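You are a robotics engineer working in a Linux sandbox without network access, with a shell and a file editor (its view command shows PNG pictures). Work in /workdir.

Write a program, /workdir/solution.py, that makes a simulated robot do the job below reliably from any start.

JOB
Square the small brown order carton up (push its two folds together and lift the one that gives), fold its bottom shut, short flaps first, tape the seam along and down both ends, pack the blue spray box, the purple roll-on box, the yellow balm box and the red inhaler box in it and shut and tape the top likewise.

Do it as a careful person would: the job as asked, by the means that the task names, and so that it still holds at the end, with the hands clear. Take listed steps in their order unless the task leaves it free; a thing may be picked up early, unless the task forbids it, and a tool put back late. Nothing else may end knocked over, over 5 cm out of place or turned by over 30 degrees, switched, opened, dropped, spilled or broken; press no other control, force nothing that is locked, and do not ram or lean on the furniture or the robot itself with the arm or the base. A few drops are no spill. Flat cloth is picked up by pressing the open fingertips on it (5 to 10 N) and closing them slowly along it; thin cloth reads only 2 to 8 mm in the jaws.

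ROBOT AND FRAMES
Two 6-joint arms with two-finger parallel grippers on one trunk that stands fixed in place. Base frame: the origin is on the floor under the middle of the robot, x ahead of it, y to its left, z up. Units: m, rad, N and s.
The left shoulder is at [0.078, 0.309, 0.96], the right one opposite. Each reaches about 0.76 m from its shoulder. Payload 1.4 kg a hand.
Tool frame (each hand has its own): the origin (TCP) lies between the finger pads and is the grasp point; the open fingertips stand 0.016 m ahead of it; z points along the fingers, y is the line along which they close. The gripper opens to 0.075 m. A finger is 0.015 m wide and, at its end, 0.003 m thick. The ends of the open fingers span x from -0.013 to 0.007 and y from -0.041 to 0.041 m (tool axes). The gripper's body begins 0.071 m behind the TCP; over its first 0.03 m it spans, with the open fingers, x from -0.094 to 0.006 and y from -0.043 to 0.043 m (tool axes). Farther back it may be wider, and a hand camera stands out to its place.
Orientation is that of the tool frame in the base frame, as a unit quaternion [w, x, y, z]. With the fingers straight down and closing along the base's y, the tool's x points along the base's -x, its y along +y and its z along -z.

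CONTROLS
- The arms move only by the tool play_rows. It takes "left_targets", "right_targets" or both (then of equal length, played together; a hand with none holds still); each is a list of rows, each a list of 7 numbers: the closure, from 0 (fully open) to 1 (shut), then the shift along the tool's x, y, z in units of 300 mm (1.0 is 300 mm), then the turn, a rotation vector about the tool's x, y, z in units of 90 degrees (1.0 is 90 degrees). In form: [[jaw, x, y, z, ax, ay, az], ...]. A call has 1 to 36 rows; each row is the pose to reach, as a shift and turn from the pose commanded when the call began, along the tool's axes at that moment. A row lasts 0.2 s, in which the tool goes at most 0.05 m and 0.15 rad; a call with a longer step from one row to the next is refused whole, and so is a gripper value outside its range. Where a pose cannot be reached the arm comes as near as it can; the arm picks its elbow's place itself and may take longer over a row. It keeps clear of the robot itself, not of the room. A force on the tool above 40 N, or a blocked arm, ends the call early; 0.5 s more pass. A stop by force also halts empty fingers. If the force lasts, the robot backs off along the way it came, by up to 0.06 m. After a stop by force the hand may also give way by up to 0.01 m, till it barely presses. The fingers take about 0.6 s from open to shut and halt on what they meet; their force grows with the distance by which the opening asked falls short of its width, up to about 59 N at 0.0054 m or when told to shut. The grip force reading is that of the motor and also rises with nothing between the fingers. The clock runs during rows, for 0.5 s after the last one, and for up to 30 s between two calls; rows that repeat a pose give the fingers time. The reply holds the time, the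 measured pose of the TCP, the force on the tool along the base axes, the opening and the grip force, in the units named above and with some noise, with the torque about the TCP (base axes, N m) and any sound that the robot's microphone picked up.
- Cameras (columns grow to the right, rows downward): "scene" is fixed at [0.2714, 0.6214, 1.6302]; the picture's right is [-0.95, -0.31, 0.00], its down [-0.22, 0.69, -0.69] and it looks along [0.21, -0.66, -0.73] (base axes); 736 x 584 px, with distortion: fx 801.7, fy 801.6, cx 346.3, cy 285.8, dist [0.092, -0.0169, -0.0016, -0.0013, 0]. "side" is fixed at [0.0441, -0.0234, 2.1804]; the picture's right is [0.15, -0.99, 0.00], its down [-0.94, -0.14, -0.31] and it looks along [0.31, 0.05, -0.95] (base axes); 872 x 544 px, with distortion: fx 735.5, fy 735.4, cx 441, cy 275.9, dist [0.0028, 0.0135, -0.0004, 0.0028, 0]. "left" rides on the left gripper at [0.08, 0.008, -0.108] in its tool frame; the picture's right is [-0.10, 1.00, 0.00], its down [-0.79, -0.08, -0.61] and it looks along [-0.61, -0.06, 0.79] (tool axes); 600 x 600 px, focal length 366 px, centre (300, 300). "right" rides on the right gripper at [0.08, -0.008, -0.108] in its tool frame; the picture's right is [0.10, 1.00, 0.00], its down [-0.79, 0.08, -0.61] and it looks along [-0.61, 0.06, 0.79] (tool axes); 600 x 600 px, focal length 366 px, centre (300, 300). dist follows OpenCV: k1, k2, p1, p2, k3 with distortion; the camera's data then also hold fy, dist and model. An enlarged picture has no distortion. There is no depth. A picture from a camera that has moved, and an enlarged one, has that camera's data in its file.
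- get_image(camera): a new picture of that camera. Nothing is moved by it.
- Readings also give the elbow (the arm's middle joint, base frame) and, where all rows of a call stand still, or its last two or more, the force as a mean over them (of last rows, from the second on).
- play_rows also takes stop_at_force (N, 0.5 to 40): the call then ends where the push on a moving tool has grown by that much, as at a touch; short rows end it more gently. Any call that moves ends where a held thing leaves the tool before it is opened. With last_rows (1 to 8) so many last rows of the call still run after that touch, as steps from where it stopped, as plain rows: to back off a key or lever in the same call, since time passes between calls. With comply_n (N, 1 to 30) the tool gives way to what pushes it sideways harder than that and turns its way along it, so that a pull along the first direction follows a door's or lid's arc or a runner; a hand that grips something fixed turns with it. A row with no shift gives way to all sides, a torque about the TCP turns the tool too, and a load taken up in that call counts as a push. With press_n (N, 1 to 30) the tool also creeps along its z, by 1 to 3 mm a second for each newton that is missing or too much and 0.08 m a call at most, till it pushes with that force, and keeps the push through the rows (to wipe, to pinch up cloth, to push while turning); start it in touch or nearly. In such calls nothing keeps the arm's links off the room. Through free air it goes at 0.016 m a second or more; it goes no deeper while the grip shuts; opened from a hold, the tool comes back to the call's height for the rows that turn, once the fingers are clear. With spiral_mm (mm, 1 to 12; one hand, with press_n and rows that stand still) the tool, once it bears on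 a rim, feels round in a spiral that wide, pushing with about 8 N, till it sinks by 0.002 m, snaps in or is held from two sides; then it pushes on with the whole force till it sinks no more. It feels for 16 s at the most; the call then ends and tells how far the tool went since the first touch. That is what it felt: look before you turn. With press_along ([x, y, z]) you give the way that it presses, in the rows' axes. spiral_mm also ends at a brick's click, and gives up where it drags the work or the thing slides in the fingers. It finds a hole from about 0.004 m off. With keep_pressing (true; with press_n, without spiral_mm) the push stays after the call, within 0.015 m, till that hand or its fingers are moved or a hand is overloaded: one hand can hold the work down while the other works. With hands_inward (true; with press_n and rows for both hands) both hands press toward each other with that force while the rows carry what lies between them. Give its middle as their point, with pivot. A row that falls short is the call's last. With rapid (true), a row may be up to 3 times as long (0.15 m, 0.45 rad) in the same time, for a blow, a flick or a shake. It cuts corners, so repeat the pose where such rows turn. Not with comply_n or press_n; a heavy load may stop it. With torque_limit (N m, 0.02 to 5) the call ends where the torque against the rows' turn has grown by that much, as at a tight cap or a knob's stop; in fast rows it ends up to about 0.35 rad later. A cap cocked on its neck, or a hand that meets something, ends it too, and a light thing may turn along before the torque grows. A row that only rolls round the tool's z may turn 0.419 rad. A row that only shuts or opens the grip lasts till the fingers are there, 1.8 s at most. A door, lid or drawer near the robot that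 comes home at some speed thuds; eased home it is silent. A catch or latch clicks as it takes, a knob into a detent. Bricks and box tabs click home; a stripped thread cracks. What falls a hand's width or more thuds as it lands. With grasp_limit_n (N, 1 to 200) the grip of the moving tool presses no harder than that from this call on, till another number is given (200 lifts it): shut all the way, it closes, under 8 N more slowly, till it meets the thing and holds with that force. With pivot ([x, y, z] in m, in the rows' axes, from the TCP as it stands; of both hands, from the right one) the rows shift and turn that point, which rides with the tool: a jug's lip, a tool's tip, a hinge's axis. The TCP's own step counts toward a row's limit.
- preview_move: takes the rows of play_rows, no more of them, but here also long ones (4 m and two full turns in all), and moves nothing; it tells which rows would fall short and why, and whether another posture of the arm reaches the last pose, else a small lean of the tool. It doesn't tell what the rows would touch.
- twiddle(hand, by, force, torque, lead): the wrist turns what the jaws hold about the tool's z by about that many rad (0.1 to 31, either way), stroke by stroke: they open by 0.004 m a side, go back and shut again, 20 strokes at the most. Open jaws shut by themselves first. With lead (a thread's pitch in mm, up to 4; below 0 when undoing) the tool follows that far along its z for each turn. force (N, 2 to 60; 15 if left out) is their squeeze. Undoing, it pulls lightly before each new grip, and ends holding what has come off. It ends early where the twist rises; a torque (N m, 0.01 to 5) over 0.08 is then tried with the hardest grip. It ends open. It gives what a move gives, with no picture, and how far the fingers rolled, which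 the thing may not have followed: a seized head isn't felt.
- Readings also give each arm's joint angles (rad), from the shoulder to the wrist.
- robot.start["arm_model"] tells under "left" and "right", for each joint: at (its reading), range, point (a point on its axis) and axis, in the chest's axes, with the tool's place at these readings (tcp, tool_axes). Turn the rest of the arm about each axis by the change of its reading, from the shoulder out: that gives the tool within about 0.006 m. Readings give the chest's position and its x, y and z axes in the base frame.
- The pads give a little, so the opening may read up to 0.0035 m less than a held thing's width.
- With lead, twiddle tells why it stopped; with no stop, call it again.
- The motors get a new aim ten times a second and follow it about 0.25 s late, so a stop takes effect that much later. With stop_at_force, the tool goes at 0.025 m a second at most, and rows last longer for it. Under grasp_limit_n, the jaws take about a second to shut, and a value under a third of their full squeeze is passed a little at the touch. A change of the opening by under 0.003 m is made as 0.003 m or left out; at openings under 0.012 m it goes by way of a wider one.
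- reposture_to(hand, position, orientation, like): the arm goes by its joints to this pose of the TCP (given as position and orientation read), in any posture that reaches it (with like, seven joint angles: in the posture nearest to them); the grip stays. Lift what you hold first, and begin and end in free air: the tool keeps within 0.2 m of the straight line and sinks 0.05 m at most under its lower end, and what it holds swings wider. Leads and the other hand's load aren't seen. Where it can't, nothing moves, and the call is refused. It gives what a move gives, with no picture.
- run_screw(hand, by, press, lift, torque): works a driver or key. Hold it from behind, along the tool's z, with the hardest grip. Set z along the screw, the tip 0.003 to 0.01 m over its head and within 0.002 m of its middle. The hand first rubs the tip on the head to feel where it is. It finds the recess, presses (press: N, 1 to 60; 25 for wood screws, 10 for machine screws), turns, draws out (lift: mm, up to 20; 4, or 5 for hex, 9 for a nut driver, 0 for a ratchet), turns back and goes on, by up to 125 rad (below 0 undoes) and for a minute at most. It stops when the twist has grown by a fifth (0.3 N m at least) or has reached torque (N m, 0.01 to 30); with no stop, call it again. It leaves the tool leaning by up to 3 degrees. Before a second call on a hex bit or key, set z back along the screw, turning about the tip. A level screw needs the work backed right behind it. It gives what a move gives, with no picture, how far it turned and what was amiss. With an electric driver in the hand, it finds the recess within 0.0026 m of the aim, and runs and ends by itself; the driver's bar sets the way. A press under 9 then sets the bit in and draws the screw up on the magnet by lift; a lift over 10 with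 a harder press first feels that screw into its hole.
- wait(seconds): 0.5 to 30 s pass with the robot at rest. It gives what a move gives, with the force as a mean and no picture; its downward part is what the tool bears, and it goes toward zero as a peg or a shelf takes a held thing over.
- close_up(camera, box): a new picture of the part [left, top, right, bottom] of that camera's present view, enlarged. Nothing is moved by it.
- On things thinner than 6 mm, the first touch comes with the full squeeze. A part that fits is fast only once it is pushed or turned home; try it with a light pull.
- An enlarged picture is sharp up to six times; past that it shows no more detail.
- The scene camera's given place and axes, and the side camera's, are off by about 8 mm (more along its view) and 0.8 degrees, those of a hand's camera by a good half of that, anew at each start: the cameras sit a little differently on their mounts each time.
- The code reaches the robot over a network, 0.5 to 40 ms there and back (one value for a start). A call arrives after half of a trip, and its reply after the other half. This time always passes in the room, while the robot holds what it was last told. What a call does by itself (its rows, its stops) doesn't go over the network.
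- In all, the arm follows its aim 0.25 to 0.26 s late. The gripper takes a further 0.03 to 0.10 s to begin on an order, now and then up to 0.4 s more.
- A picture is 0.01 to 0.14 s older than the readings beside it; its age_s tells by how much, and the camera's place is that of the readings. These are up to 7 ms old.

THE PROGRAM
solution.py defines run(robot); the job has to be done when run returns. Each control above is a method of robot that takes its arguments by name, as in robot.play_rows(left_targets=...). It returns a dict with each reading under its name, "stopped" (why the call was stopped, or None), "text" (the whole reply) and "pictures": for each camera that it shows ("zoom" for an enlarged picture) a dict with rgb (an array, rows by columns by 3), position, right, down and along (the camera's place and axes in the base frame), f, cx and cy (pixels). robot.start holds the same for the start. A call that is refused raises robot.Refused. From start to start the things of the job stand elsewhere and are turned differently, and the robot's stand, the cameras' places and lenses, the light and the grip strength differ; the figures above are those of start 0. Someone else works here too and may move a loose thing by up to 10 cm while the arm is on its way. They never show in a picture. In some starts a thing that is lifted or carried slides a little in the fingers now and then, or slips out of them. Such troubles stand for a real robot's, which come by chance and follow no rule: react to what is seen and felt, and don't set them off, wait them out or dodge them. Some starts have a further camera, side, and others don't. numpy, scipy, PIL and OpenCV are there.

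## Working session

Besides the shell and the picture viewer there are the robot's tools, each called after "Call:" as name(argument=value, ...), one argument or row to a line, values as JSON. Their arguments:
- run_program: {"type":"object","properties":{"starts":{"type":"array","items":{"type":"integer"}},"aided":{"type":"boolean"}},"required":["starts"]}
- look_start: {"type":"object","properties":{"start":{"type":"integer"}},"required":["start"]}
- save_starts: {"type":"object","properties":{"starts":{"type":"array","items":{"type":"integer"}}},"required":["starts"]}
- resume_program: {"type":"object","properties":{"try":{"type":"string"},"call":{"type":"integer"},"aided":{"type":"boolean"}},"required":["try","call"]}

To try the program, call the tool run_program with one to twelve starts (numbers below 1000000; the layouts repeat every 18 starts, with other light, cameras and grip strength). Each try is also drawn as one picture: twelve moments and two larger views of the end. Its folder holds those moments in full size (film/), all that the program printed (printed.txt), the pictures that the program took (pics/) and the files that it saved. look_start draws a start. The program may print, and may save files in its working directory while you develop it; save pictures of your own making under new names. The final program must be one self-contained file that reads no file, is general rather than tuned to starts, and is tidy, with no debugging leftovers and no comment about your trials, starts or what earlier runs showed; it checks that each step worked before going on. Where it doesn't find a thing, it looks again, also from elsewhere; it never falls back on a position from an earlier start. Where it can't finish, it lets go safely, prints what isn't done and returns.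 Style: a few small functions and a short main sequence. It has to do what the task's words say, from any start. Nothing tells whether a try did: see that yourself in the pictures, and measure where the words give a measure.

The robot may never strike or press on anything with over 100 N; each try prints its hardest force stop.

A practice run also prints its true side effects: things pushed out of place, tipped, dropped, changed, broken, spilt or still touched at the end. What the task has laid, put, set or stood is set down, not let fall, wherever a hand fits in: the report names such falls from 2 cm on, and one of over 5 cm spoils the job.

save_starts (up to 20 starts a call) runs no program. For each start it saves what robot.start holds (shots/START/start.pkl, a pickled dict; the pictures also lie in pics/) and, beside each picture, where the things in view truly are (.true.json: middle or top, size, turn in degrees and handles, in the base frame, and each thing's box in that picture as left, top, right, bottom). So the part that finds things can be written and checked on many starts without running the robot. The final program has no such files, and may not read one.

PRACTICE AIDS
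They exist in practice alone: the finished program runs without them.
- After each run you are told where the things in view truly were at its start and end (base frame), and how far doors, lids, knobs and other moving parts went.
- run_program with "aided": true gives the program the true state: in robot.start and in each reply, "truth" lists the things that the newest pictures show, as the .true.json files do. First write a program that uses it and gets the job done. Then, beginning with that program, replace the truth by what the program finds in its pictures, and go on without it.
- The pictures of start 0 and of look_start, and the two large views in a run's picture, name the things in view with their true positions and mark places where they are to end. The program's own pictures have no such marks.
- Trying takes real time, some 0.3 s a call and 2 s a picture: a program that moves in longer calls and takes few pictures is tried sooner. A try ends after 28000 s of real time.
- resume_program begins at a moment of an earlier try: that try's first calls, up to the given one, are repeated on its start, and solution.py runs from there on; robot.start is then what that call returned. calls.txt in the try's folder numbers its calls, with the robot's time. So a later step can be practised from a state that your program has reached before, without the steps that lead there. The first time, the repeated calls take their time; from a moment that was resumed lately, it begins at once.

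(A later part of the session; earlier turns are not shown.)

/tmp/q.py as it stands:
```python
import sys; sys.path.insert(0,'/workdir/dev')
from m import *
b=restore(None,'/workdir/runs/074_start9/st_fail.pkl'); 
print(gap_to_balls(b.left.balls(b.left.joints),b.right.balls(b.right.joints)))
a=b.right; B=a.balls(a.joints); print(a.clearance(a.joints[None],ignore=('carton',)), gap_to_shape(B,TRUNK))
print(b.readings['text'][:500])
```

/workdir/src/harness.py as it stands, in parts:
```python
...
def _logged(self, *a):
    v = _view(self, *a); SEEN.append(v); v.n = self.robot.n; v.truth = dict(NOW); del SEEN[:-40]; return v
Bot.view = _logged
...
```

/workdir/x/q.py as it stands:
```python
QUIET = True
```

Call:
run_program(
  starts=[0,1,2,4,5,6,7,8,13],
  aided=true,
)

```text
start 0: the program did not end by itself; ended at 124 s after 59 calls; force stops 0; side effects: none; picture: runs/109_start0/film.png
truly, at the start (base frame, m): small brown order carton middle [0.51, -0.21, 0.742], turned -100.0 degrees; blue spray box middle [0.511, 0.221, 0.781], turned 3.0 degrees; small brown order carton inside top [0.464, -0.201, 0.818], turned -100.0 degrees; purple roll-on box middle [0.575, 0.15, 0.781], turned -5.0 degrees; yellow balm box middle [0.497, 0.081, 0.781], turned 6.0 degrees; red inhaler box middle [0.504, -0.012, 0.757], turned 0.0 degrees; small brown order carton front bottom flap middle [0.42, -0.194, 0.742], turned to 0.0 degrees (shut 90.0, open 0.0); small brown order carton left bottom flap middle [0.428, -0.169, 0.748], turned to 0.0 degrees (shut 90.0, open 0.0); small brown order carton back bottom flap middle [0.393, -0.341, 0.751], turned to 0.0 degrees (shut 90.0, open 0.0); small brown order carton left wall middle [0.514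, -0.185, 0.748], turned to 2.0 degrees (shut 90.0, open 0.0); small brown order carton back wall middle [0.483, -0.357, 0.751], turned to 178.0 degrees (shut 90.0, open 0.0); small brown order carton left top flap middle [0.601, -0.201, 0.748], turned to 0.0 degrees (shut 90.0, open 0.0); small brown order carton front top flap middle [0.6, -0.226, 0.742], turned to 0.0 degrees (shut 90.0, open 0.0); small brown order carton back top flap middle [0.573, -0.374, 0.751], turned to 0.0 degrees (shut 90.0, open 0.0)
truly, at the end (base frame, m): small brown order carton middle [0.51, -0.21, 0.742], turned -100.0 degrees; blue spray box middle [0.511, 0.221, 0.781], turned 3.0 degrees; small brown order carton inside top [0.464, -0.201, 0.818], turned -100.0 degrees; purple roll-on box middle [0.575, 0.15, 0.781], turned -5.0 degrees; yellow balm box middle [0.497, 0.081, 0.781], turned 6.0 degrees; red inhaler box middle [0.504, -0.012, 0.757], turned 0.0 degrees; small brown order carton right bottom flap middle [0.393, -0.366, 0.744], turned to -0.0 degrees (shut 90.0, open 0.0); small brown order carton back bottom flap middle [0.393, -0.341, 0.751], turned to 0.0 degrees (shut 90.0, open 0.0)
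truly, parts that move: small brown order carton front bottom flap turns from 90 (shut) to 0 (open) degrees: 0 at the start, 0 to 0 on the way, 0 at the end; small brown order carton left bottom flap turns from 90 (shut) to 0 (open) degrees: 0 at the start, 0 to 0 on the way, 0 at the end; small brown order carton back bottom flap turns from 90 (shut) to 0 (open) degrees: 0 at the start, 0 to 0 on the way, 0 at the end; small brown order carton left wall turns from 90 (shut) to 0 (open) degrees: 2 at the start, 2 to 2 on the way, 2 at the end; small brown order carton back wall turns from 90 (shut) to 0 (open) degrees: 178 at the start, 178 to 178 on the way, 178 at the end; small brown order carton left top flap turns from 90 (shut) to 0 (open) degrees: 0 at the start, 0 to 0 on the way, 0 at the end; small brown order carton front top flap turns from 90 (shut) to 0 (open) degrees: 0 at the start, 0 to 0 on the way, 0 at the end; small brown order carton back top flap turns from 90 (shut) to 0 (open) degrees: 0 at the start, 0 to 0 on the way, 0 at the end

start 1: the simulator could not run this start; take another

start 2: the simulator could not run this start; take another

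start 4: the simulator could not run this start; take another

start 5: the program ran to its end; ended at 520 s after 254 calls; force stops 0; side effects: none; picture: runs/109_start5/film.png
truly, at the start (base frame, m): small brown order carton middle [0.41, -0.115, 0.742], turned -90.0 degrees; blue spray box middle [0.401, 0.316, 0.757], turned -85.0 degrees; small brown order carton inside top [0.363, -0.115, 0.818], turned -90.0 degrees; purple roll-on box middle [0.379, 0.197, 0.781], turned 0.0 degrees; yellow balm box middle [0.437, 0.1, 0.757], turned 107.0 degrees; red inhaler box middle [0.293, 0.035, 0.757], turned 3.0 degrees; small brown order carton left bottom flap middle [0.323, -0.09, 0.748], turned to 0.0 degrees (shut 90.0, open 0.0); small brown order carton front bottom flap middle [0.319, -0.115, 0.742], turned to 0.0 degrees (shut 90.0, open 0.0); small brown order carton left wall middle [0.41, -0.09, 0.748], turned to 2.0 degrees (shut 90.0, open 0.0); small brown order carton back bottom flap middle [0.319, -0.265, 0.751], turned to 0.0 degrees (shut 90.0, open 0.0); small brown order carton back wall middle [0.41, -0.265, 0.751], turned to 178.0 degrees (shut 90.0, open 0.0); small brown order carton right bottom flap middle [0.323, -0.29, 0.744], turned to -0.0 degrees (shut 90.0, open 0.0); small brown order carton left top flap middle [0.497, -0.09, 0.748], turned to 0.0 degrees (shut 90.0, open 0.0); small brown order carton right wall middle [0.41, -0.29, 0.744], turned to 2.0 degrees (shut 90.0, open 0.0); small brown order carton front top flap middle [0.501, -0.115, 0.742], turned to 0.0 degrees (shut 90.0, open 0.0); small brown order carton back top flap middle [0.501, -0.265, 0.751], turned to 0.0 degrees (shut 90.0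, open 0.0)
truly, at the end (base frame, m): small brown order carton middle [0.336, -0.178, 0.742], turned -91.0 degrees; blue spray box middle [0.401, 0.316, 0.757], turned -85.0 degrees; small brown order carton inside top [0.288, -0.177, 0.818], turned -91.0 degrees; purple roll-on box middle [0.641, -0.399, 0.781], turned 0.0 degrees; yellow balm box middle [0.382, 0.083, 0.785], turned 101.0 degrees; red inhaler box middle [0.29, 0.034, 0.757], turned 4.0 degrees; small brown order carton right bottom flap middle [0.246, -0.351, 0.744], turned to 0.0 degrees (shut 90.0, open 0.0); small brown order carton back bottom flap middle [0.242, -0.326, 0.751], turned to 0.0 degrees (shut 90.0, open 0.0); small brown order carton right wall middle [0.333, -0.353, 0.744], turned to 2.0 degrees (shut 90.0, open 0.0); small brown order carton back wall middle [0.333, -0.327, 0.751], turned to 178.0 degrees (shut 90.0, open 0.0); red tape gun middle [0.449, -0.521, 0.769], turned 10.0 degrees; small brown order carton right top flap middle [0.42, -0.354, 0.744], turned to 0.0 degrees (shut 90.0, open 0.0); small brown order carton back top flap middle [0.425, -0.329, 0.751], turned to 0.0 degrees (shut 90.0, open 0.0)
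truly, parts that move: small brown order carton left bottom flap turns from 90 (shut) to 0 (open) degrees: 0 at the start, 0 to 0 on the way, 0 at the end; small brown order carton front bottom flap turns from 90 (shut) to 0 (open) degrees: 0 at the start, 0 to 0.1 on the way, 0.1 at the end; small brown order carton left wall turns from 90 (shut) to 0 (open) degrees: 2 at the start, 2 to 2 on the way, 2 at the end; small brown order carton back bottom flap turns from 90 (shut) to 0 (open) degrees: 0 at the start, 0 to 0 on the way, 0 at the end; small brown order carton back wall turns from 90 (shut) to 0 (open) degrees: 178 at the start, 178 to 178 on the way, 178 at the end; small brown order carton right bottom flap turns from 90 (shut) to 0 (open) degrees: -0 at the start, -0 to -0 on the way, 0 at the end; small brown order carton left top flap turns from 90 (shut) to 0 (open) degrees: 0 at the start, 0 to 0 on the way, 0 at the end; small brown order carton right wall turns from 90 (shut) to 0 (open) degrees: 2 at the start, 2 to 2 on the way, 2 at the end
!! call 154 store_boxes:1620 tumble:1432 track_box:1187 search_box:1177
Trouble: the yellow box is not to be found
!! call 204 take_stock:2510 track_box:1187 search_box:1177
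Trouble: the yellow box is not to be found
!! call 254 take_stock:2510 track_box:1187 search_box:1177
Trouble: the yellow box is not to be found
FAILED at call 254 run:2620 Trouble('gave up')

start 6: the program ran to its end; ended at 1549 s after 899 calls; force stops 0; side effects: none; picture: runs/109_start6/film.png
truly, at the start (base frame, m): small brown order carton middle [0.465, -0.149, 0.742], turned -99.0 degrees; blue spray box middle [0.508, 0.298, 0.757], turned 71.0 degrees; small brown order carton inside top [0.418, -0.142, 0.818], turned -99.0 degrees; purple roll-on box middle [0.596, 0.138, 0.757], turned 95.0 degrees; yellow balm box middle [0.415, 0.117, 0.781], turned 3.0 degrees; red inhaler box middle [0.538, 0.025, 0.781], turned -164.0 degrees; small brown order carton left bottom flap middle [0.382, -0.111, 0.748], turned to 0.0 degrees (shut 90.0, open 0.0); small brown order carton front bottom flap middle [0.375, -0.135, 0.742], turned to 0.0 degrees (shut 90.0, open 0.0); small brown order carton back bottom flap middle [0.352, -0.283, 0.751], turned to 0.0 degrees (shut 90.0, open 0.0); small brown order carton left wall middle [0.469, -0.125, 0.748], turned to 2.0 degrees (shut 90.0, open 0.0); small brown order carton right bottom flap middle [0.352, -0.309, 0.744], turned to -0.0 degrees (shut 90.0, open 0.0); small brown order carton back wall middle [0.442, -0.298, 0.751], turned to 178.0 degrees (shut 90.0, open 0.0); small brown order carton right wall middle [0.438, -0.323, 0.744], turned to 2.0 degrees (shut 90.0, open 0.0); small brown order carton left top flap middle [0.555, -0.138, 0.748], turned to 0.0 degrees (shut 90.0, open 0.0); small brown order carton front top flap middle [0.555, -0.164, 0.742], turned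 to 0.0 degrees (shut 90.0, open 0.0); small brown order carton back top flap middle [0.532, -0.312, 0.751], turned to 0.0 degrees (shut 90.0, open 0.0)
truly, at the end (base frame, m): small brown order carton middle [0.363, -0.227, 0.869], turned -55.0 degrees; blue spray box middle [0.667, -0.181, 0.781], turned 1.0 degrees; small brown order carton inside top [0.426, -0.183, 0.916], turned -55.0 degrees; purple roll-on box middle [0.671, -0.251, 0.781], turned 1.0 degrees; yellow balm box middle [0.67, -0.324, 0.781], turned 0.0 degrees; red inhaler box middle [0.667, -0.395, 0.781], turned -180.0 degrees; small brown order carton right bottom flap middle [0.46, -0.234, 0.918], turned to 90.0 degrees (shut 90.0, open 0.0); small brown order carton right wall middle [0.483, -0.264, 0.869], turned to 91.6 degrees (shut 90.0, open 0.0); small brown order carton front bottom flap middle [0.394, -0.205, 0.922], turned to 90.3 degrees (shut 90.0, open 0.0); small brown order carton back bottom flap middle [0.455, -0.157, 0.922], turned to 90.3 degrees (shut 90.0, open 0.0); small brown order carton right top flap middle [0.483, -0.264, 0.782], turned to 0.0 degrees (shut 90.0, open 0.0); small brown order carton left bottom flap middle [0.389, -0.128, 0.918], turned to 90.0 degrees (shut 90.0, open 0.0); small brown order carton back wall middle [0.486, -0.135, 0.869], turned to 88.4 degrees (shut 90.0, open 0.0); small brown order carton front top flap middle [0.363, -0.227, 0.778], turned to -0.2 degrees (shut 90.0, open 0.0); red tape gun middle [0.46, -0.544, 0.769], turned 33.0 degrees; small brown order carton left wall middle [0.366, -0.098, 0.869], turned to 91.6 degrees (shut 90.0, open 0.0)
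truly, parts that move: small brown order carton left bottom flap turns from 90 (shut) to 0 (open) degrees: 0 at the start, 0 to 106.9 on the way, 90 at the end; small brown order carton front bottom flap turns from 90 (shut) to 0 (open) degrees: 0 at the start, -1.1 to 90.3 on the way, 90.3 at the end; small brown order carton back bottom flap turns from 90 (shut) to 0 (open) degrees: 0 at the start, -2.5 to 90.3 on the way, 90.3 at the end; small brown order carton left wall turns from 90 (shut) to 0 (open) degrees: 2 at the start, 2 to 135 on the way, 91.6 at the end; small brown order carton right bottom flap turns from 90 (shut) to 0 (open) degrees: -0 at the start, -0 to 99.5 on the way, 90 at the end; small brown order carton back wall turns from 90 (shut) to 0 (open) degrees: 178 at the start, 45 to 178 on the way, 88.4 at the end; small brown order carton right wall turns from 90 (shut) to 0 (open) degrees: 2 at the start, 2 to 135 on the way, 91.6 at the end; small brown order carton left top flap turns from 90 (shut) to 0 (open) degrees: 0 at the start, 0 to 0 on the way, 0 at the end
!! call 618 shut_and_tape:2343 check_tape:2742 check_tape:2334
Trouble: the tape does not lie all along the seam and down both ends
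!! call 762 shut_and_tape:2343 check_tape:2742 check_tape:2334
Trouble: the tape does not lie all along the seam and down both ends
!! call 899 shut_and_tape:2343 check_tape:2742 check_tape:2334
Trouble: the tape does not lie all along the seam and down both ends
FAILED at call 899 run:2620 Trouble('gave up')

start 7: the program ran to its end; ended at 2252 s after 1298 calls; force stops 1, the hardest at 40 N; side effects: none; picture: runs/109_start7/film.png
truly, at the start (base frame, m): small brown order carton middle [0.409, -0.214, 0.742], turned -117.0 degrees; blue spray box middle [0.337, 0.266, 0.757], turned -126.0 degrees; small brown order carton inside top [0.367, -0.193, 0.818], turned -117.0 degrees; purple roll-on box middle [0.43, 0.162, 0.757], turned -11.0 degrees; yellow balm box middle [0.491, 0.012, 0.757], turned -78.0 degrees; red inhaler box middle [0.409, 0.048, 0.781], turned -91.0 degrees; small brown order carton left bottom flap middle [0.342, -0.152, 0.748], turned to 0.0 degrees (shut 90.0, open 0.0); small brown order carton left wall middle [0.42, -0.192, 0.748], turned to 2.0 degrees (shut 90.0, open 0.0); small brown order carton front bottom flap middle [0.327, -0.172, 0.742], turned to 0.0 degrees (shut 90.0, open 0.0); small brown order carton back wall middle [0.34, -0.347, 0.751], turned to 178.0 degrees (shut 90.0, open 0.0); small brown order carton back bottom flap middle [0.259, -0.305, 0.751], turned to 0.0 degrees (shut 90.0, open 0.0); small brown order carton left top flap middle [0.498, -0.232, 0.748], turned to 0.0 degrees (shut 90.0, open 0.0); small brown order carton front top flap middle [0.49, -0.256, 0.742], turned to 0.0 degrees (shut 90.0, open 0.0); small brown order carton back top flap middle [0.421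, -0.389, 0.751], turned to 0.0 degrees (shut 90.0, open 0.0); brown gift tray middle [0.5, 0.45, 0.755], turned -90.0 degrees; red tape gun middle [0.449, -0.571, 0.769], turned 10.0 degrees
truly, at the end (base frame, m): small brown order carton middle [0.474, -0.118, 0.795], turned -51.0 degrees; blue spray box middle [0.469, -0.228, 0.788], turned -141.0 degrees; purple roll-on box middle [0.377, -0.108, 0.788], turned -142.0 degrees; yellow balm box middle [0.398, -0.143, 0.788], turned -141.0 degrees; red inhaler box middle [0.437, -0.187, 0.788], turned -142.0 degrees; red tape gun middle [0.449, -0.572, 0.769], turned 10.0 degrees
truly, parts that move: small brown order carton left bottom flap turns from 90 (shut) to 0 (open) degrees: 0 at the start, 0 to 115.2 on the way, 89.7 at the end; small brown order carton left wall turns from 90 (shut) to 0 (open) degrees: 2 at the start, 2 to 135 on the way, 88.5 at the end; small brown order carton front bottom flap turns from 90 (shut) to 0 (open) degrees: 0 at the start, -0.3 to 90.3 on the way, 90 at the end; small brown order carton back wall turns from 90 (shut) to 0 (open) degrees: 178 at the start, 45 to 178 on the way, 91.5 at the end; small brown order carton back bottom flap turns from 90 (shut) to 0 (open) degrees: 0 at the start, -2.3 to 90.3 on the way, 90 at the end; small brown order carton left top flap turns from 90 (shut) to 0 (open) degrees: 0 at the start, 0 to 100.3 on the way, 90 at the end; small brown order carton front top flap turns from 90 (shut) to 0 (open) degrees: 0 at the start, -1.9 to 90.3 on the way, 90.3 at the end; small brown order carton back top flap turns from 90 (shut) to 0 (open) degrees: 0 at the start, -24.2 to 90.3 on the way, 90.2 at the end
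!! call 503 square_carton:1790 overfold:1773 send:485 take:495
Trouble: a move ended early: stopped in row 4 (left hand): the force on the tool passed its limit at 40 N (the readings are from after the stop); the 
!! call 621 shut_and_tape:2339 fold_flaps:2121 press_far_flap:2074 roll_long_flap:2043 approach:1871 track_carton:1862
Trouble: the carton is not as it should be

start 8: the program ran to its end; ended at 1575 s after 891 calls; force stops 0; side effects: order gun is still touched; picture: runs/109_start8/film.png
truly, at the start (base frame, m): small brown order carton middle [0.291, -0.22, 0.742], turned -118.0 degrees; blue spray box middle [0.626, 0.125, 0.757], turned -161.0 degrees; small brown order carton inside top [0.249, -0.198, 0.818], turned -118.0 degrees; purple roll-on box middle [0.493, 0.074, 0.757], turned 119.0 degrees; yellow balm box middle [0.438, -0.086, 0.757], turned 140.0 degrees; red inhaler box middle [0.578, -0.117, 0.757], turned 53.0 degrees; small brown order carton left wall middle [0.303, -0.198, 0.748], turned to 2.0 degrees (shut 90.0, open 0.0); small brown order carton left top flap middle [0.38, -0.239, 0.748], turned to 0.0 degrees (shut 90.0, open 0.0); small brown order carton front top flap middle [0.371, -0.263, 0.742], turned to 0.0 degrees (shut 90.0, open 0.0); small brown order carton left bottom flap middle [0.225, -0.157, 0.748], turned to 0.0 degrees (shut 90.0, open 0.0); small brown order carton front bottom flap middle [0.21, -0.177, 0.742], turned to 0.0 degrees (shut 90.0, open 0.0); small brown order carton back wall middle [0.22, -0.352, 0.751], turned to 178.0 degrees (shut 90.0, open 0.0); small brown order carton back top flap middle [0.301, -0.395, 0.751], turned to 0.0 degrees (shut 90.0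, open 0.0); small brown order carton back bottom flap middle [0.14, -0.309, 0.751], turned to 0.0 degrees (shut 90.0, open 0.0); carton leaflet middle [0.678, -0.233, 0.873], turned -135.0 degrees; red tape gun middle [0.09, -0.545, 0.769], turned -35.0 degrees
truly, at the end (base frame, m): 
truly, parts that move: small brown order carton left wall turns from 90 (shut) to 0 (open) degrees: 2 at the start, 2 to 2 on the way, 2 at the end; small brown order carton left top flap turns from 90 (shut) to 0 (open) degrees: 0 at the start, 0 to 0 on the way, 0 at the end; small brown order carton front top flap turns from 90 (shut) to 0 (open) degrees: 0 at the start, 0 to 0.1 on the way, 0.1 at the end; small brown order carton left bottom flap turns from 90 (shut) to 0 (open) degrees: 0 at the start, 0 to 0 on the way, 0 at the end; small brown order carton front bottom flap turns from 90 (shut) to 0 (open) degrees: 0 at the start, 0 to 0.1 on the way, 0.1 at the end; small brown order carton back wall turns from 90 (shut) to 0 (open) degrees: 178 at the start, 178 to 178 on the way, 178 at the end; small brown order carton back top flap turns from 90 (shut) to 0 (open) degrees: 0 at the start, 0 to 0 on the way, 0 at the end; small brown order carton back bottom flap turns from 90 (shut) to 0 (open) degrees: 0 at the start, 0 to 0 on the way, 0 at the end
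!! call 136 store_boxes:1620 tumble:1423 hover:1361 travel:418 send:485 take:495
Trouble: a move ended early: out of reach
!! call 185 store_boxes:1620 tumble:1430 play:1376 squeeze:1367 send:485 take:495
Trouble: a move ended early: stopped in row 6 (left hand): the arm was blocked (hand on something outside); the commanded pose is now the measured one
!! call 603 shut_and_tape:2339 fold_flaps:2121 press_far_flap:2074 roll_long_flap:2043 approach:1871 track_carton:1862
Trouble: the carton is not as it should be
!! call 775 shut_and_tape:2341 lay_tape:2280 track_carton:1862
Trouble: the carton is not as it should be
!! call 889 shut_and_tape:2341 lay_tape:2294 hold_far_flap:2269 choose:349
Trouble: the left arm has no room for its work
FAILED at call 889 run:2620 Trouble('gave up')

start 13: the simulator could not run this start; take another
```

```bash
cd /workdir; free -m; cat /sys/fs/cgroup/memory.max /sys/fs/cgroup/memory.peak 2>/dev/null; cat /sys/fs/cgroup/memory.events 2>/dev/null; df -h /workdir /tmp | cat; du -sh runs; ls runs/109_start0 runs/109_start1; tail -5 runs/109_start0/printed.txt; cat runs/109_start0/log.txt
```

```text
               total        used        free      shared  buff/cache   available
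Mem:            3984         375        2851          13         995        3608
Swap:              0           0           0
Filesystem      Size  Used Avail Use% Mounted on
/dev/vda        252G   15G   67G  19% /
/dev/vda        252G   15G   67G  19% /
9.4G	runs
runs/109_start0:
calls.txt
film
film.png
log.txt
pics
printed.txt
solution.py
st_1.pkl
views_cal.pkl

runs/109_start1:
log.txt
pics
printed.txt
solution.py
st_1.pkl
st_2.pkl
st_3.pkl
views_cal.pkl
views_survey.pkl
  carton err [-5.629 -1.549 -0.238]
  fixed ['scene', 'side'] offs [ 0.2  1.1 -0.   0.4 -0.2 -2.7] [ 0.1  0.5  0.3  4.1 -0.1 -3.7]
== 1 get its bearings: call 42 t=82 real 51 cpu 8
```

```bash
cd /workdir && cat runs/109_start5/log.txt | cut -c1-220; echo; cat runs/109_start6/log.txt | cut -c1-200 | grep -v "^== state" | tail -62
```

```text
  carton err [-5.667  1.144  0.425]
  fixed ['scene', 'side'] offs [-0.2  1.1  0.1  3.3  0.1  1.2] [-0.   0.2  0.4  1.  -0.2 -2. ]
== 1 get its bearings: call 42 t=88 real 55 cpu 8
  table [ 0.218 -0.157  0.   ] [0.525 0.99 ]
  blue[-11 5 0]   purple[-10 4 1]   yellow[-8 4 1]   red[-8 2 0]   gun[-4 -0 1]   leaflet[-7 6 0] 
== 2 find the things: call 60 t=138 real 123 cpu 24
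  carton err [-5.99   1.224  0.673]
  fixed ['scene', 'side'] offs [-0.3  0.9  0.3  3.3  0.2  1. ] [-0.   0.2  0.4  1.  -0.2 -1.9]
== 3 slide the carton aside: call 80 t=188 real 199 cpu 15
  105 carry_box right purple [ 0.636 -0.397  0.605]  443s
!! call 154 store_boxes:1620 tumble:1432 track_box:1187 search_box:1177
Trouble: the yellow box is not to be found
  168 found carton [  0.328  -0.252 -90.319] lying fold 2 [0. 0. 0. 0.] T [0.336, -0.178, 0.742] yaw -91.0 tilt 0 
  174 gun at [ 0.444 -0.521 11.348] err [-5. -0.  1.]
!! call 204 take_stock:2510 track_box:1187 search_box:1177
Trouble: the yellow box is not to be found
  218 found carton [  0.328  -0.252 -90.298] lying fold 2 [0. 0. 0. 0.] T [0.336, -0.178, 0.742] yaw -91.0 tilt 0 
  224 gun at [ 0.445 -0.521 11.16 ] err [-4. -0.  1.]
!! call 254 take_stock:2510 track_box:1187 search_box:1177
Trouble: the yellow box is not to be found
FAILED at call 254 run:2620 Trouble('gave up')
== state fail call 254 t=520

  230 slide_box left blue [ 0.381  0.024 89.487] flat 19s
  255 tumble blue [ 0.45   0.024 89.504]  23s
  280 carry_box right blue [ 0.672 -0.182  0.731]  25s
  blue[5 -1 -0]   purple[6 -1 -0]   yellow[5 -4 -0]   red[5 -5 0]   leaflet[2 -1 0]   gun[8 -1 0] 
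== 4 stand the boxes aside: call 280 t=521 real 639 cpu 74
  354 lying: fold 21.4 (true 21.5) err [ 3. -1. -0.] at [   0.448   -0.206 -100.309]
  385 lying: fold 92.5 (true 92.8) err [ 4. -0.  0.] at [   0.462   -0.129 -100.868]
== 5 square the carton: call 385 t=703 real 133 cpu 7
  390 lying: fold 92.5 (true 92.8) err [5. 0. 0.] at [   0.462   -0.128 -100.86 ]
  405 carton [  0.426  -0.163 128.54 ] fold 84 [-1. -0. -0. -0.] err [ 4. -1.  1.]  90 lw85 rw85 q 0.80 [99, 73, 244]
== 6 stand it up: call 405 t=741 real 28 cpu 3
  411 carton [  0.426  -0.163 128.388] fold 85 [-1. -0. -0. -0.] err [ 3. -1.  0.]  90 lw85 rw85 q 0.79 [92, 134, 132, 245]
  425 carton [  0.431  -0.172 128.921] fold 92 [-1. -0. -1. -0.] err [ 4. -1. -0.]  90 lw92 rw92 q 0.80 [103, 135, 141, 234]
  431 carton [  0.431  -0.172 128.706] fold 92 [-2. -0. -1. -0.] err [ 3. -1. -0.]  90 lw92 rw92 q 0.77 [49, 112, 141, 292]
  452 carton [  0.42   -0.177 126.27 ] fold 91 [-1. 96. -1. 90.] err [ 5. -0.  0.]  90 ftf4 lbf98 lw92 rbf99 rw92 q 0.73 [99, 134, 171]
  456 carton [  0.419  -0.177 126.054] fold 92 [-1. 97. -1. 89.] err [ 4. -0.  0.]  90 ftf4 lbf98 lw92 rbf99 rw92 q 0.72 [102, 120, 175]
  479 carton [  0.421  -0.175 125.313] fold 92 [90. 93. -1. 90.] err [ 4. -1. -1.]  90 bbf90 btf4 lbf90 lw91 rbf90 rw91 q 0.69 [86, 123, 134]
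  503 gun at [ 0.553 -0.522 11.396] err [ 4. -1.  1.]
  523 gun at [ 0.435 -0.544 32.279] err [ 4. -3.  1.]
  527 gun at [ 0.434 -0.544 32.851] err [ 3. -3.  2.]
  541 carton [  0.423  -0.174 125.315] fold 92 [90. 93. 90. 90.] err [ 3. -1.  0.]  90 bbf90 fbf90 lbf90 lw92 rbf90 rw92 q 0.68 [107, 96, 100]
  545 gauge [ 2. -1.  0.] [-0.5 -0.4 -0. ]  roller true[-139.    4.   20.] own[-146.    2.   20.] g85
   NOTE 577 ['the left forearm leant on something, up to 4 N']
   NOTE 578 ['the left forearm leant on something, up to 6 N']
   NOTE 579 ['the left forearm leant on something, up to 8 N']
   NOTE 580 ['the left forearm leant on something, up to 11 N']
   NOTE 581 ['the left forearm leant on something, up to 10 N']
   NOTE 589 ['the left forearm leant on something, up to 4 N']
   NOTE 591 ['heard: snap']
  600 gun at [ 0.443 -0.546 33.24 ] err [ 3. -3.  1.]
  618 tape 12 [32 30 34 32 29 29 46 24 23  0  0]
!! call 618 shut_and_tape:2343 check_tape:2742 check_tape:2334
Trouble: the tape does not lie all along the seam and down both ends
  632 found carton [  0.421  -0.175 125.488]  fold 91 [90. 90. 90. 90.] T [0.356, -0.221, 0.869] yaw -55.0 tilt 90 fbf90 rbf90
  638 gun at [ 0.443 -0.545 31.832] err [ 3. -2. -0.]
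  657 carton [  0.422  -0.175 125.37 ] fold 91 [88. 90. 89. 90.] err [ 4. -1.  0.]  90 bbf90 fbf90 lbf90 lw92 rbf90 rw92 q 0.70 [80, 99, 119]
  667 gun at [ 0.443 -0.546 33.369] err [ 3. -3.  1.]
  681 carton [  0.42   -0.177 125.413] fold 92 [89. 90. 89. 90.] err [ 4. -1.  0.]  90 bbf90 fbf90 lbf90 lw92 rbf90 q 0.69 [93, 93, 105]
  685 gauge [ 0. -1.  0.] [-0.9  0.1 -0.1]  roller true[-144.    4.   19.] own[-150.    1.   19.] g85
   NOTE 724 ['the left forearm leant on something, up to 7 N']
   NOTE 725 ['the left forearm leant on something, up to 7 N']
   NOTE 735 ['heard: snap']
  744 gun at [ 0.45  -0.547 34.149] err [ 3. -3.  1.]
  762 tape 12 [30 30 32 31 32 30 46 23 22  0  0]
!! call 762 shut_and_tape:2343 check_tape:2742 check_tape:2334
Trouble: the tape does not lie all along the seam and down both ends
  776 found carton [  0.425  -0.178 125.252]  fold 91 [89. 90. 90. 90.] T [0.359, -0.223, 0.869] yaw -55.0 tilt 90 fbf90 rbf90
  782 gun at [ 0.45  -0.546 33.337] err [ 3. -2.  0.]
  801 carton [  0.425  -0.178 125.15 ] fold 91 [89. 90. 89. 90.] err [ 4. -1.  0.]  90 bbf90 fbf90 lbf90 lw92 rbf90 rw92 q 0.72 [85, 99, 123]
  813 gun at [ 0.449 -0.546 34.453] err [ 2. -2.  1.]
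  827 carton [  0.424  -0.179 125.124] fold 92 [89. 90. 89. 90.] err [ 5. -0.  0.]  90 bbf90 fbf90 lbf90 lw92 rbf90 q 0.69 [95, 90, 116]
  831 gauge [ 2. -0. -0.] [-0.6 -0.4  0. ]  roller true[-142.    1.   17.] own[-148.   -1.   17.] g86
   NOTE 861 ['the left forearm leant on something, up to 8 N']
   NOTE 862 ['the left forearm leant on something, up to 8 N']
   NOTE 870 ['the left forearm leant on something, up to 5 N']
   NOTE 871 ['the left forearm leant on something, up to 4 N']
   NOTE 872 ['heard: snap']
  881 gun at [ 0.463 -0.547 34.143] err [ 3. -3.  1.]
  899 tape 12 [32 33 33 33 34 30 32 23 22  1  0]
!! call 899 shut_and_tape:2343 check_tape:2742 check_tape:2334
Trouble: the tape does not lie all along the seam and down both ends
FAILED at call 899 run:2620 Trouble('gave up')
```

```bash
cd /workdir && sed -i 's/del SEEN\[:-40\]/del SEEN[:-20]/' src/harness.py; grep -v "^== state" runs/109_start7/log.txt | cut -c1-170 | sed -n 8,48p; echo; grep -v "^== state" runs/109_start8/log.txt | cut -c1-200 | sed -n 8,80p
```

```text
  fixed ['scene', 'side'] offs [-0.3  1.1 -0.2 -2.4 -2.2 -1.1] [ 0.1  0.8  0.5 -1.3  1.2 -0.9]
== 3 slide the carton aside: call 105 t=255 real 628 cpu 63
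  130 carry_box right red [  0.644  -0.452 180.397]  34s
  149 slide_box left yellow [  0.386  -0.013 -89.023] flat 21s
  174 tumble yellow [  0.32   -0.013 -90.221]  27s
  199 carry_box right yellow [  0.642  -0.38  180.634]  26s
  220 slide_box left purple [  0.373  -0.015 -86.073] flat 23s
  245 tumble purple [  0.316  -0.016 -85.404]  26s
  270 carry_box right purple [  0.639  -0.308 180.71 ]  25s
  295 tumble blue [ 0.383  0.241 49.743]  27s
  320 carry_box right blue [ 0.639 -0.24  -0.379]  33s
  blue[2 -6 -0]   purple[1 -5 -0]   yellow[1 -6 -0]   red[1 -6 -1]   gun[1 -5 0]   leaflet[0 -4 -0] 
== 4 stand the boxes aside: call 320 t=590 real 246 cpu 20
  379 lying: fold 2.0 (true 2.0) err [ 2. -5. -0.] at [   0.353   -0.245 -103.458]
  438 lying: fold 2.1 (true 2.0) err [ 2. -5. -0.] at [   0.362   -0.241 -102.069]
  490 lying: fold 20.9 (true 20.8) err [ 2. -5. -1.] at [   0.37    -0.207 -101.788]
   NOTE 501 ['stopped in row 4 (left hand): the force on the tool passed its limit at 40 N (the readings are from after the stop); the commanded pose is now the mea']
!! call 503 square_carton:1790 overfold:1773 send:485 take:495
Trouble: a move ended early: stopped in row 4 (left hand): the force on the tool passed its limit at 40 N (the readings are from after the stop); the commanded pose is no
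  519 found carton [   0.367   -0.209 -101.317] lying fold 20 [0. 0. 0. 0.] T [0.379, -0.135, 0.742] yaw -101.0 tilt 0 rw20
  521 gun at [ 0.448 -0.577 10.198] err [-1. -6.  0.]
  558 lying: fold 92.8 (true 92.8) err [ 3. -4. -0.] at [   0.386   -0.131 -101.438]
== 5 square the carton: call 558 t=1026 real 305 cpu 44
  563 lying: fold 92.7 (true 92.8) err [ 2. -4. -0.] at [   0.386   -0.13  -101.479]
  576 carton [  0.424  -0.171 128.422] fold 87 [-1.  0.  1. -1.] err [ 2. -4. -1.]  90 lw87 rw87 q 0.75 [128, 106, 198]
== 6 stand it up: call 576 t=1060 real 25 cpu 3
  582 carton [  0.425  -0.171 128.451] fold 87 [-2.  0.  1. -0.] err [ 2. -4. -1.]  90 lw87 rw87 q 0.75 [107, 121, 86, 156]
  594 carton [  0.429  -0.176 128.954] fold 91 [-2.  0. -0. -0.] err [ 2. -4. -0.]  90 lw91 rw91 q 0.74 [104, 116, 82, 165]
  600 carton [  0.429  -0.176 128.84 ] fold 91 [-2. -0. -0. -0.] err [ 1. -4. -0.]  90 lw91 rw91 q 0.73 [49, 109, 165, 237]
!! call 621 shut_and_tape:2339 fold_flaps:2121 press_far_flap:2074 roll_long_flap:2043 approach:1871 track_carton:1862
Trouble: the carton is not as it should be
  636 found carton [  0.416  -0.185 127.149]  fold 90 [-2. 59.  0. 46.] T [0.354, -0.228, 0.869] yaw -52.0 tilt 90 rbf57
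  638 gun at [ 0.448 -0.576 10.149] err [-1. -5.  0.]
  651 carton [  0.416  -0.185 127.083] fold 90 [-2. 59.  0. 46.] err [ 1. -5. -1.]  90 lbf61 lw90 rbf57 rw90 q 0.73 [91, 86, 201]
  666 carton [  0.418  -0.176 128.393] fold 90 [-2. 61.  0. 57.] err [ 2. -4. -1.]  90 lbf61 lw90 rbf56 rw90 q 0.75 [116, 78, 183]
  672 carton [  0.417  -0.176 128.386] fold 90 [-2. 61. -0. 57.] err [ 1. -4. -1.]  90 lbf61 lw90 rbf56 rw90 q 0.71 [127, 89, 110, 133]
  691 carton [  0.412  -0.176 128.787] fold 89 [-0. 95. -2. 93.] err [ 2. -5. -0.]  89 ftf3 lbf96 lw90 rbf97 rw90 q 0.81 [93, 101, 150]
  713 carton [  0.415  -0.176 128.421] fold 89 [90. 95.  0. 89.] err [ 1. -5. -1.]  90 bbf90 btf3 lbf90 lw89 rbf90 rw89 q 0.61 [73, 126, 126]
  738 gun at [ 0.448 -0.575 10.701] err [-1. -4.  1.]
  758 gun at [ 0.382 -0.537 45.476] err [-1. -5.  0.]
  762 gun at [ 0.382 -0.537 45.812] err [-1. -5.  1.]

  fixed ['scene', 'side'] offs [-0.1  0.9  0.5  5.1 -0.5  2.9] [0.3 0.3 0.4 1.5 1.2 0.5]
== 3 slide the carton aside: call 135 t=312 real 676 cpu 69
   NOTE 136 ['left hand out of reach, approached as far as the arm can: row 24 (row 24: the arm would meet the other arm; short by 0.039 m and 0.105 rad)']
!! call 136 store_boxes:1620 tumble:1423 hover:1361 travel:418 send:485 take:495
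Trouble: a move ended early: out of reach
  151 found carton [   0.186   -0.277 -131.626] lying fold 2 [0. 0. 0. 0.] T [0.245, -0.22, 0.742] yaw -132.0 tilt 0 
  157 gun at [  0.083  -0.545 -35.045] err [-7. -0. -0.]
   NOTE 183 ['stopped in row 6 (left hand): the arm was blocked (hand on something outside); the commanded pose is now the measured one']
!! call 185 store_boxes:1620 tumble:1430 play:1376 squeeze:1367 send:485 take:495
Trouble: a move ended early: stopped in row 6 (left hand): the arm was blocked (hand on something outside); the commanded pose is now the measured one
  201 found carton [   0.186   -0.277 -131.661] lying fold 2 [0. 0. 0. 0.] T [0.245, -0.22, 0.742] yaw -132.0 tilt 0 
  239 carry_box right yellow [  0.303  -0.59  -45.434]  25s
  264 tumble purple [  0.427   0.046 -66.923]  28s
  286 carry_box right purple [  0.354  -0.543 -45.969]  27s
  299 slide_box right red [ 0.572 -0.116 53.344] flat 24s
  318 slide_box right red [ 0.387 -0.025 89.46 ] flat 20s
  342 tumble red [ 0.46  -0.026 91.718]  24s
  367 carry_box right red [  0.4    -0.488 -44.482]  33s
  386 slide_box left blue [ 0.395 -0.013 88.267] flat 20s
  411 tumble blue [ 0.458 -0.014 91.245]  27s
  434 carry_box right blue [  0.455  -0.439 -44.324]  27s
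  blue[-171 -564 27] WRONG-FLAT  purple[-139 -617 15] WRONG-FLAT  yellow[-7 -1 1]   red[-178 -371 -7] WRONG-FLAT  leaflet[-8 1 0]   gun[-8 -1 -0] 
== 4 stand the boxes aside: call 434 t=796 real 370 cpu 49
  509 lying: fold 21.4 (true 2.0) err [125. 137.  25.] at [   0.35    -0.15  -106.972]
  538 lying: fold 92.8 (true 2.0) err [132. 146.  24.] at [   0.378   -0.07  -107.653]
== 5 square the carton: call 538 t=988 real 126 cpu 8
  543 lying: fold 92.8 (true 2.0) err [131. 146.  24.] at [   0.377   -0.07  -107.543]
  558 carton [  0.39   -0.144 127.855] fold 85 [-3. -1. -0. -1.] err [195. 132.  80.]  0  q 0.73 [108, 97, 172]
== 6 stand it up: call 558 t=1024 real 25 cpu 3
  564 carton [  0.39   -0.143 127.8  ] fold 85 [-3. -0. -0. -1.] err [195. 133.  80.]  0  q 0.68 [140, 130, 109, 87]
  576 carton [  0.396  -0.15  128.035] fold 92 [-3. -1.  0. -1.] err [201. 126.  80.]  0  q 0.64 [117, 117, 109, 83]
  582 carton [  0.396  -0.151 128.028] fold 91 [-3. -1.  0. -0.] err [201. 125.  80.]  0  q 0.68 [48, 96, 200, 243]
!! call 603 shut_and_tape:2339 fold_flaps:2121 press_far_flap:2074 roll_long_flap:2043 approach:1871 track_carton:1862
Trouble: the carton is not as it should be
  618 found carton [  0.384  -0.157 125.818]  fold 92 [-3. 63.  0. 47.] T [0.245, -0.22, 0.742] yaw -132.0 tilt 0 
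  624 gun at [  0.082  -0.546 -34.983] err [-8. -1.  0.]
  653 carton [  0.384  -0.157 125.511] fold 92 [-4. 68.  1. 58.] err [189. 119.  78.]  0  q 0.67 [102, 73, 165]
  666 carton [  0.39   -0.156 127.842] fold 91 [-5. 67.  1. 57.] err [195. 120.  80.]  0  q 0.64 [98, 59, 177]
  672 carton [  0.389  -0.156 127.9  ] fold 91 [-4. 67.  0. 58.] err [194. 120.  80.]  0  q 0.70 [119, 78, 140, 198]
  691 carton [  0.386  -0.153 127.322] fold 90 [-4. 94.  0. 94.] err [191. 123.  79.]  0  q 0.57 [106, 117, 117]
  711 carton [  0.388  -0.151 127.187] fold 90 [87. 89.  0. 93.] err [193. 125.  79.]  0  q 0.61 [19, 138, 153]
  736 gun at [  0.082  -0.546 -34.411] err [-8. -1.  1.]
  756 gun at [  0.055  -0.551 -14.196] err [-35.  -6.  21.]
  760 gun at [  0.055  -0.551 -13.844] err [-35.  -6.  21.]
!! call 775 shut_and_tape:2341 lay_tape:2280 track_carton:1862
Trouble: the carton is not as it should be
  792 gun at [  0.056  -0.551 -13.22 ] err [-34.  -6.  22.]
  799 found carton [ 0.447 -0.052 86.659]  fold 90 [48. 86. 36. 85.] T [0.245, -0.22, 0.742] yaw -132.0 tilt 0 
  805 gun at [  0.056  -0.549 -13.706] err [-34.  -4.  21.]
  817 carton [ 0.447 -0.053 86.561] fold 90 [50. 87. 36. 84.] err [252. 223.  39.]  0  q 0.79 [135, 117, 203]
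  837 carton [ 0.453 -0.053 85.964] fold 90 [90. 87. 37. 85.] err [258. 223.  38.]  0  q 0.71 [103, 83, 91]
  848 gun at [  0.056  -0.549 -13.417] err [-34.  -4.  22.]
  863 carton [ 0.455 -0.052 85.764] fold 91 [90. 87. 90. 85.] err [260. 224.  38.]  0  q 0.86 [97, 87, 104]
  867 gauge [ 2. -1. -4.] [ 1.4 -1.6 -0.7]  roller true[-648.  195. -245.] own[-151.    5.   18.] g11
!! call 889 shut_and_tape:2341 lay_tape:2294 hold_far_flap:2269 choose:349
Trouble: the left arm has no room for its work
FAILED at call 889 run:2620 Trouble('gave up')
```

```bash
cd /workdir && ls runs/109_start5/pics | sed -n 55,100p | tr '\n' ' '; sed -n 128,156p runs/109_start5/calls.txt | cut -c1-110 | tr '\n' ';'
```

```text
062_left.json 062_left.png 066_left.json 066_left.png 069_left.json 069_left.png 073_right.json 073_right.png 076_right.json 076_right.png 082_right.json 082_right.png 083_zoom.json 083_zoom.png 084_zoom.json 084_zoom.png 099_right.json 099_right.png 100_zoom.json 100_zoom.png 101_zoom.json 101_zoom.png 105_right.json 105_right.png 106_zoom.json 106_zoom.png 107_zoom.json 107_zoom.png 127_right.json 127_right.png 128_zoom.json 128_zoom.png 129_zoom.json 129_zoom.png 133_left.json 133_left.png 134_right.json 134_right.png 135_zoom.json 135_zoom.png 136_zoom.json 136_zoom.png 154_left.json 154_left.png 155_right.json 155_right.png 128 295.8 s get_image;129 296.3 s close_up;130 296.6 s close_up;131 306.1 s play_rows;132 306.3 s get_image;133 309.7 s play_rows;134 309.9 s get_image;135 314.6 s play_rows;136 320.6 s play_rows;137 320.8 s get_image;138 321.1 s get_image;139 331.6 s play_rows;140 331.8 s get_image;141 337.5 s play_rows;142 337.7 s get_image;143 340.4 s play_rows;144 341.3 s play_rows;145 341.5 s get_image;146 341.9 s get_image;147 350.1 s play_rows;148 350.3 s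 get_image;149 353.1 s play_rows;150 353.3 s get_image;151 357.6 s play_rows;152 358.6 s play_rows;153 358.9 s get_image;154 359.4 s get_image;155 364.6 s play_rows;156 365.4 s play_rows;
```

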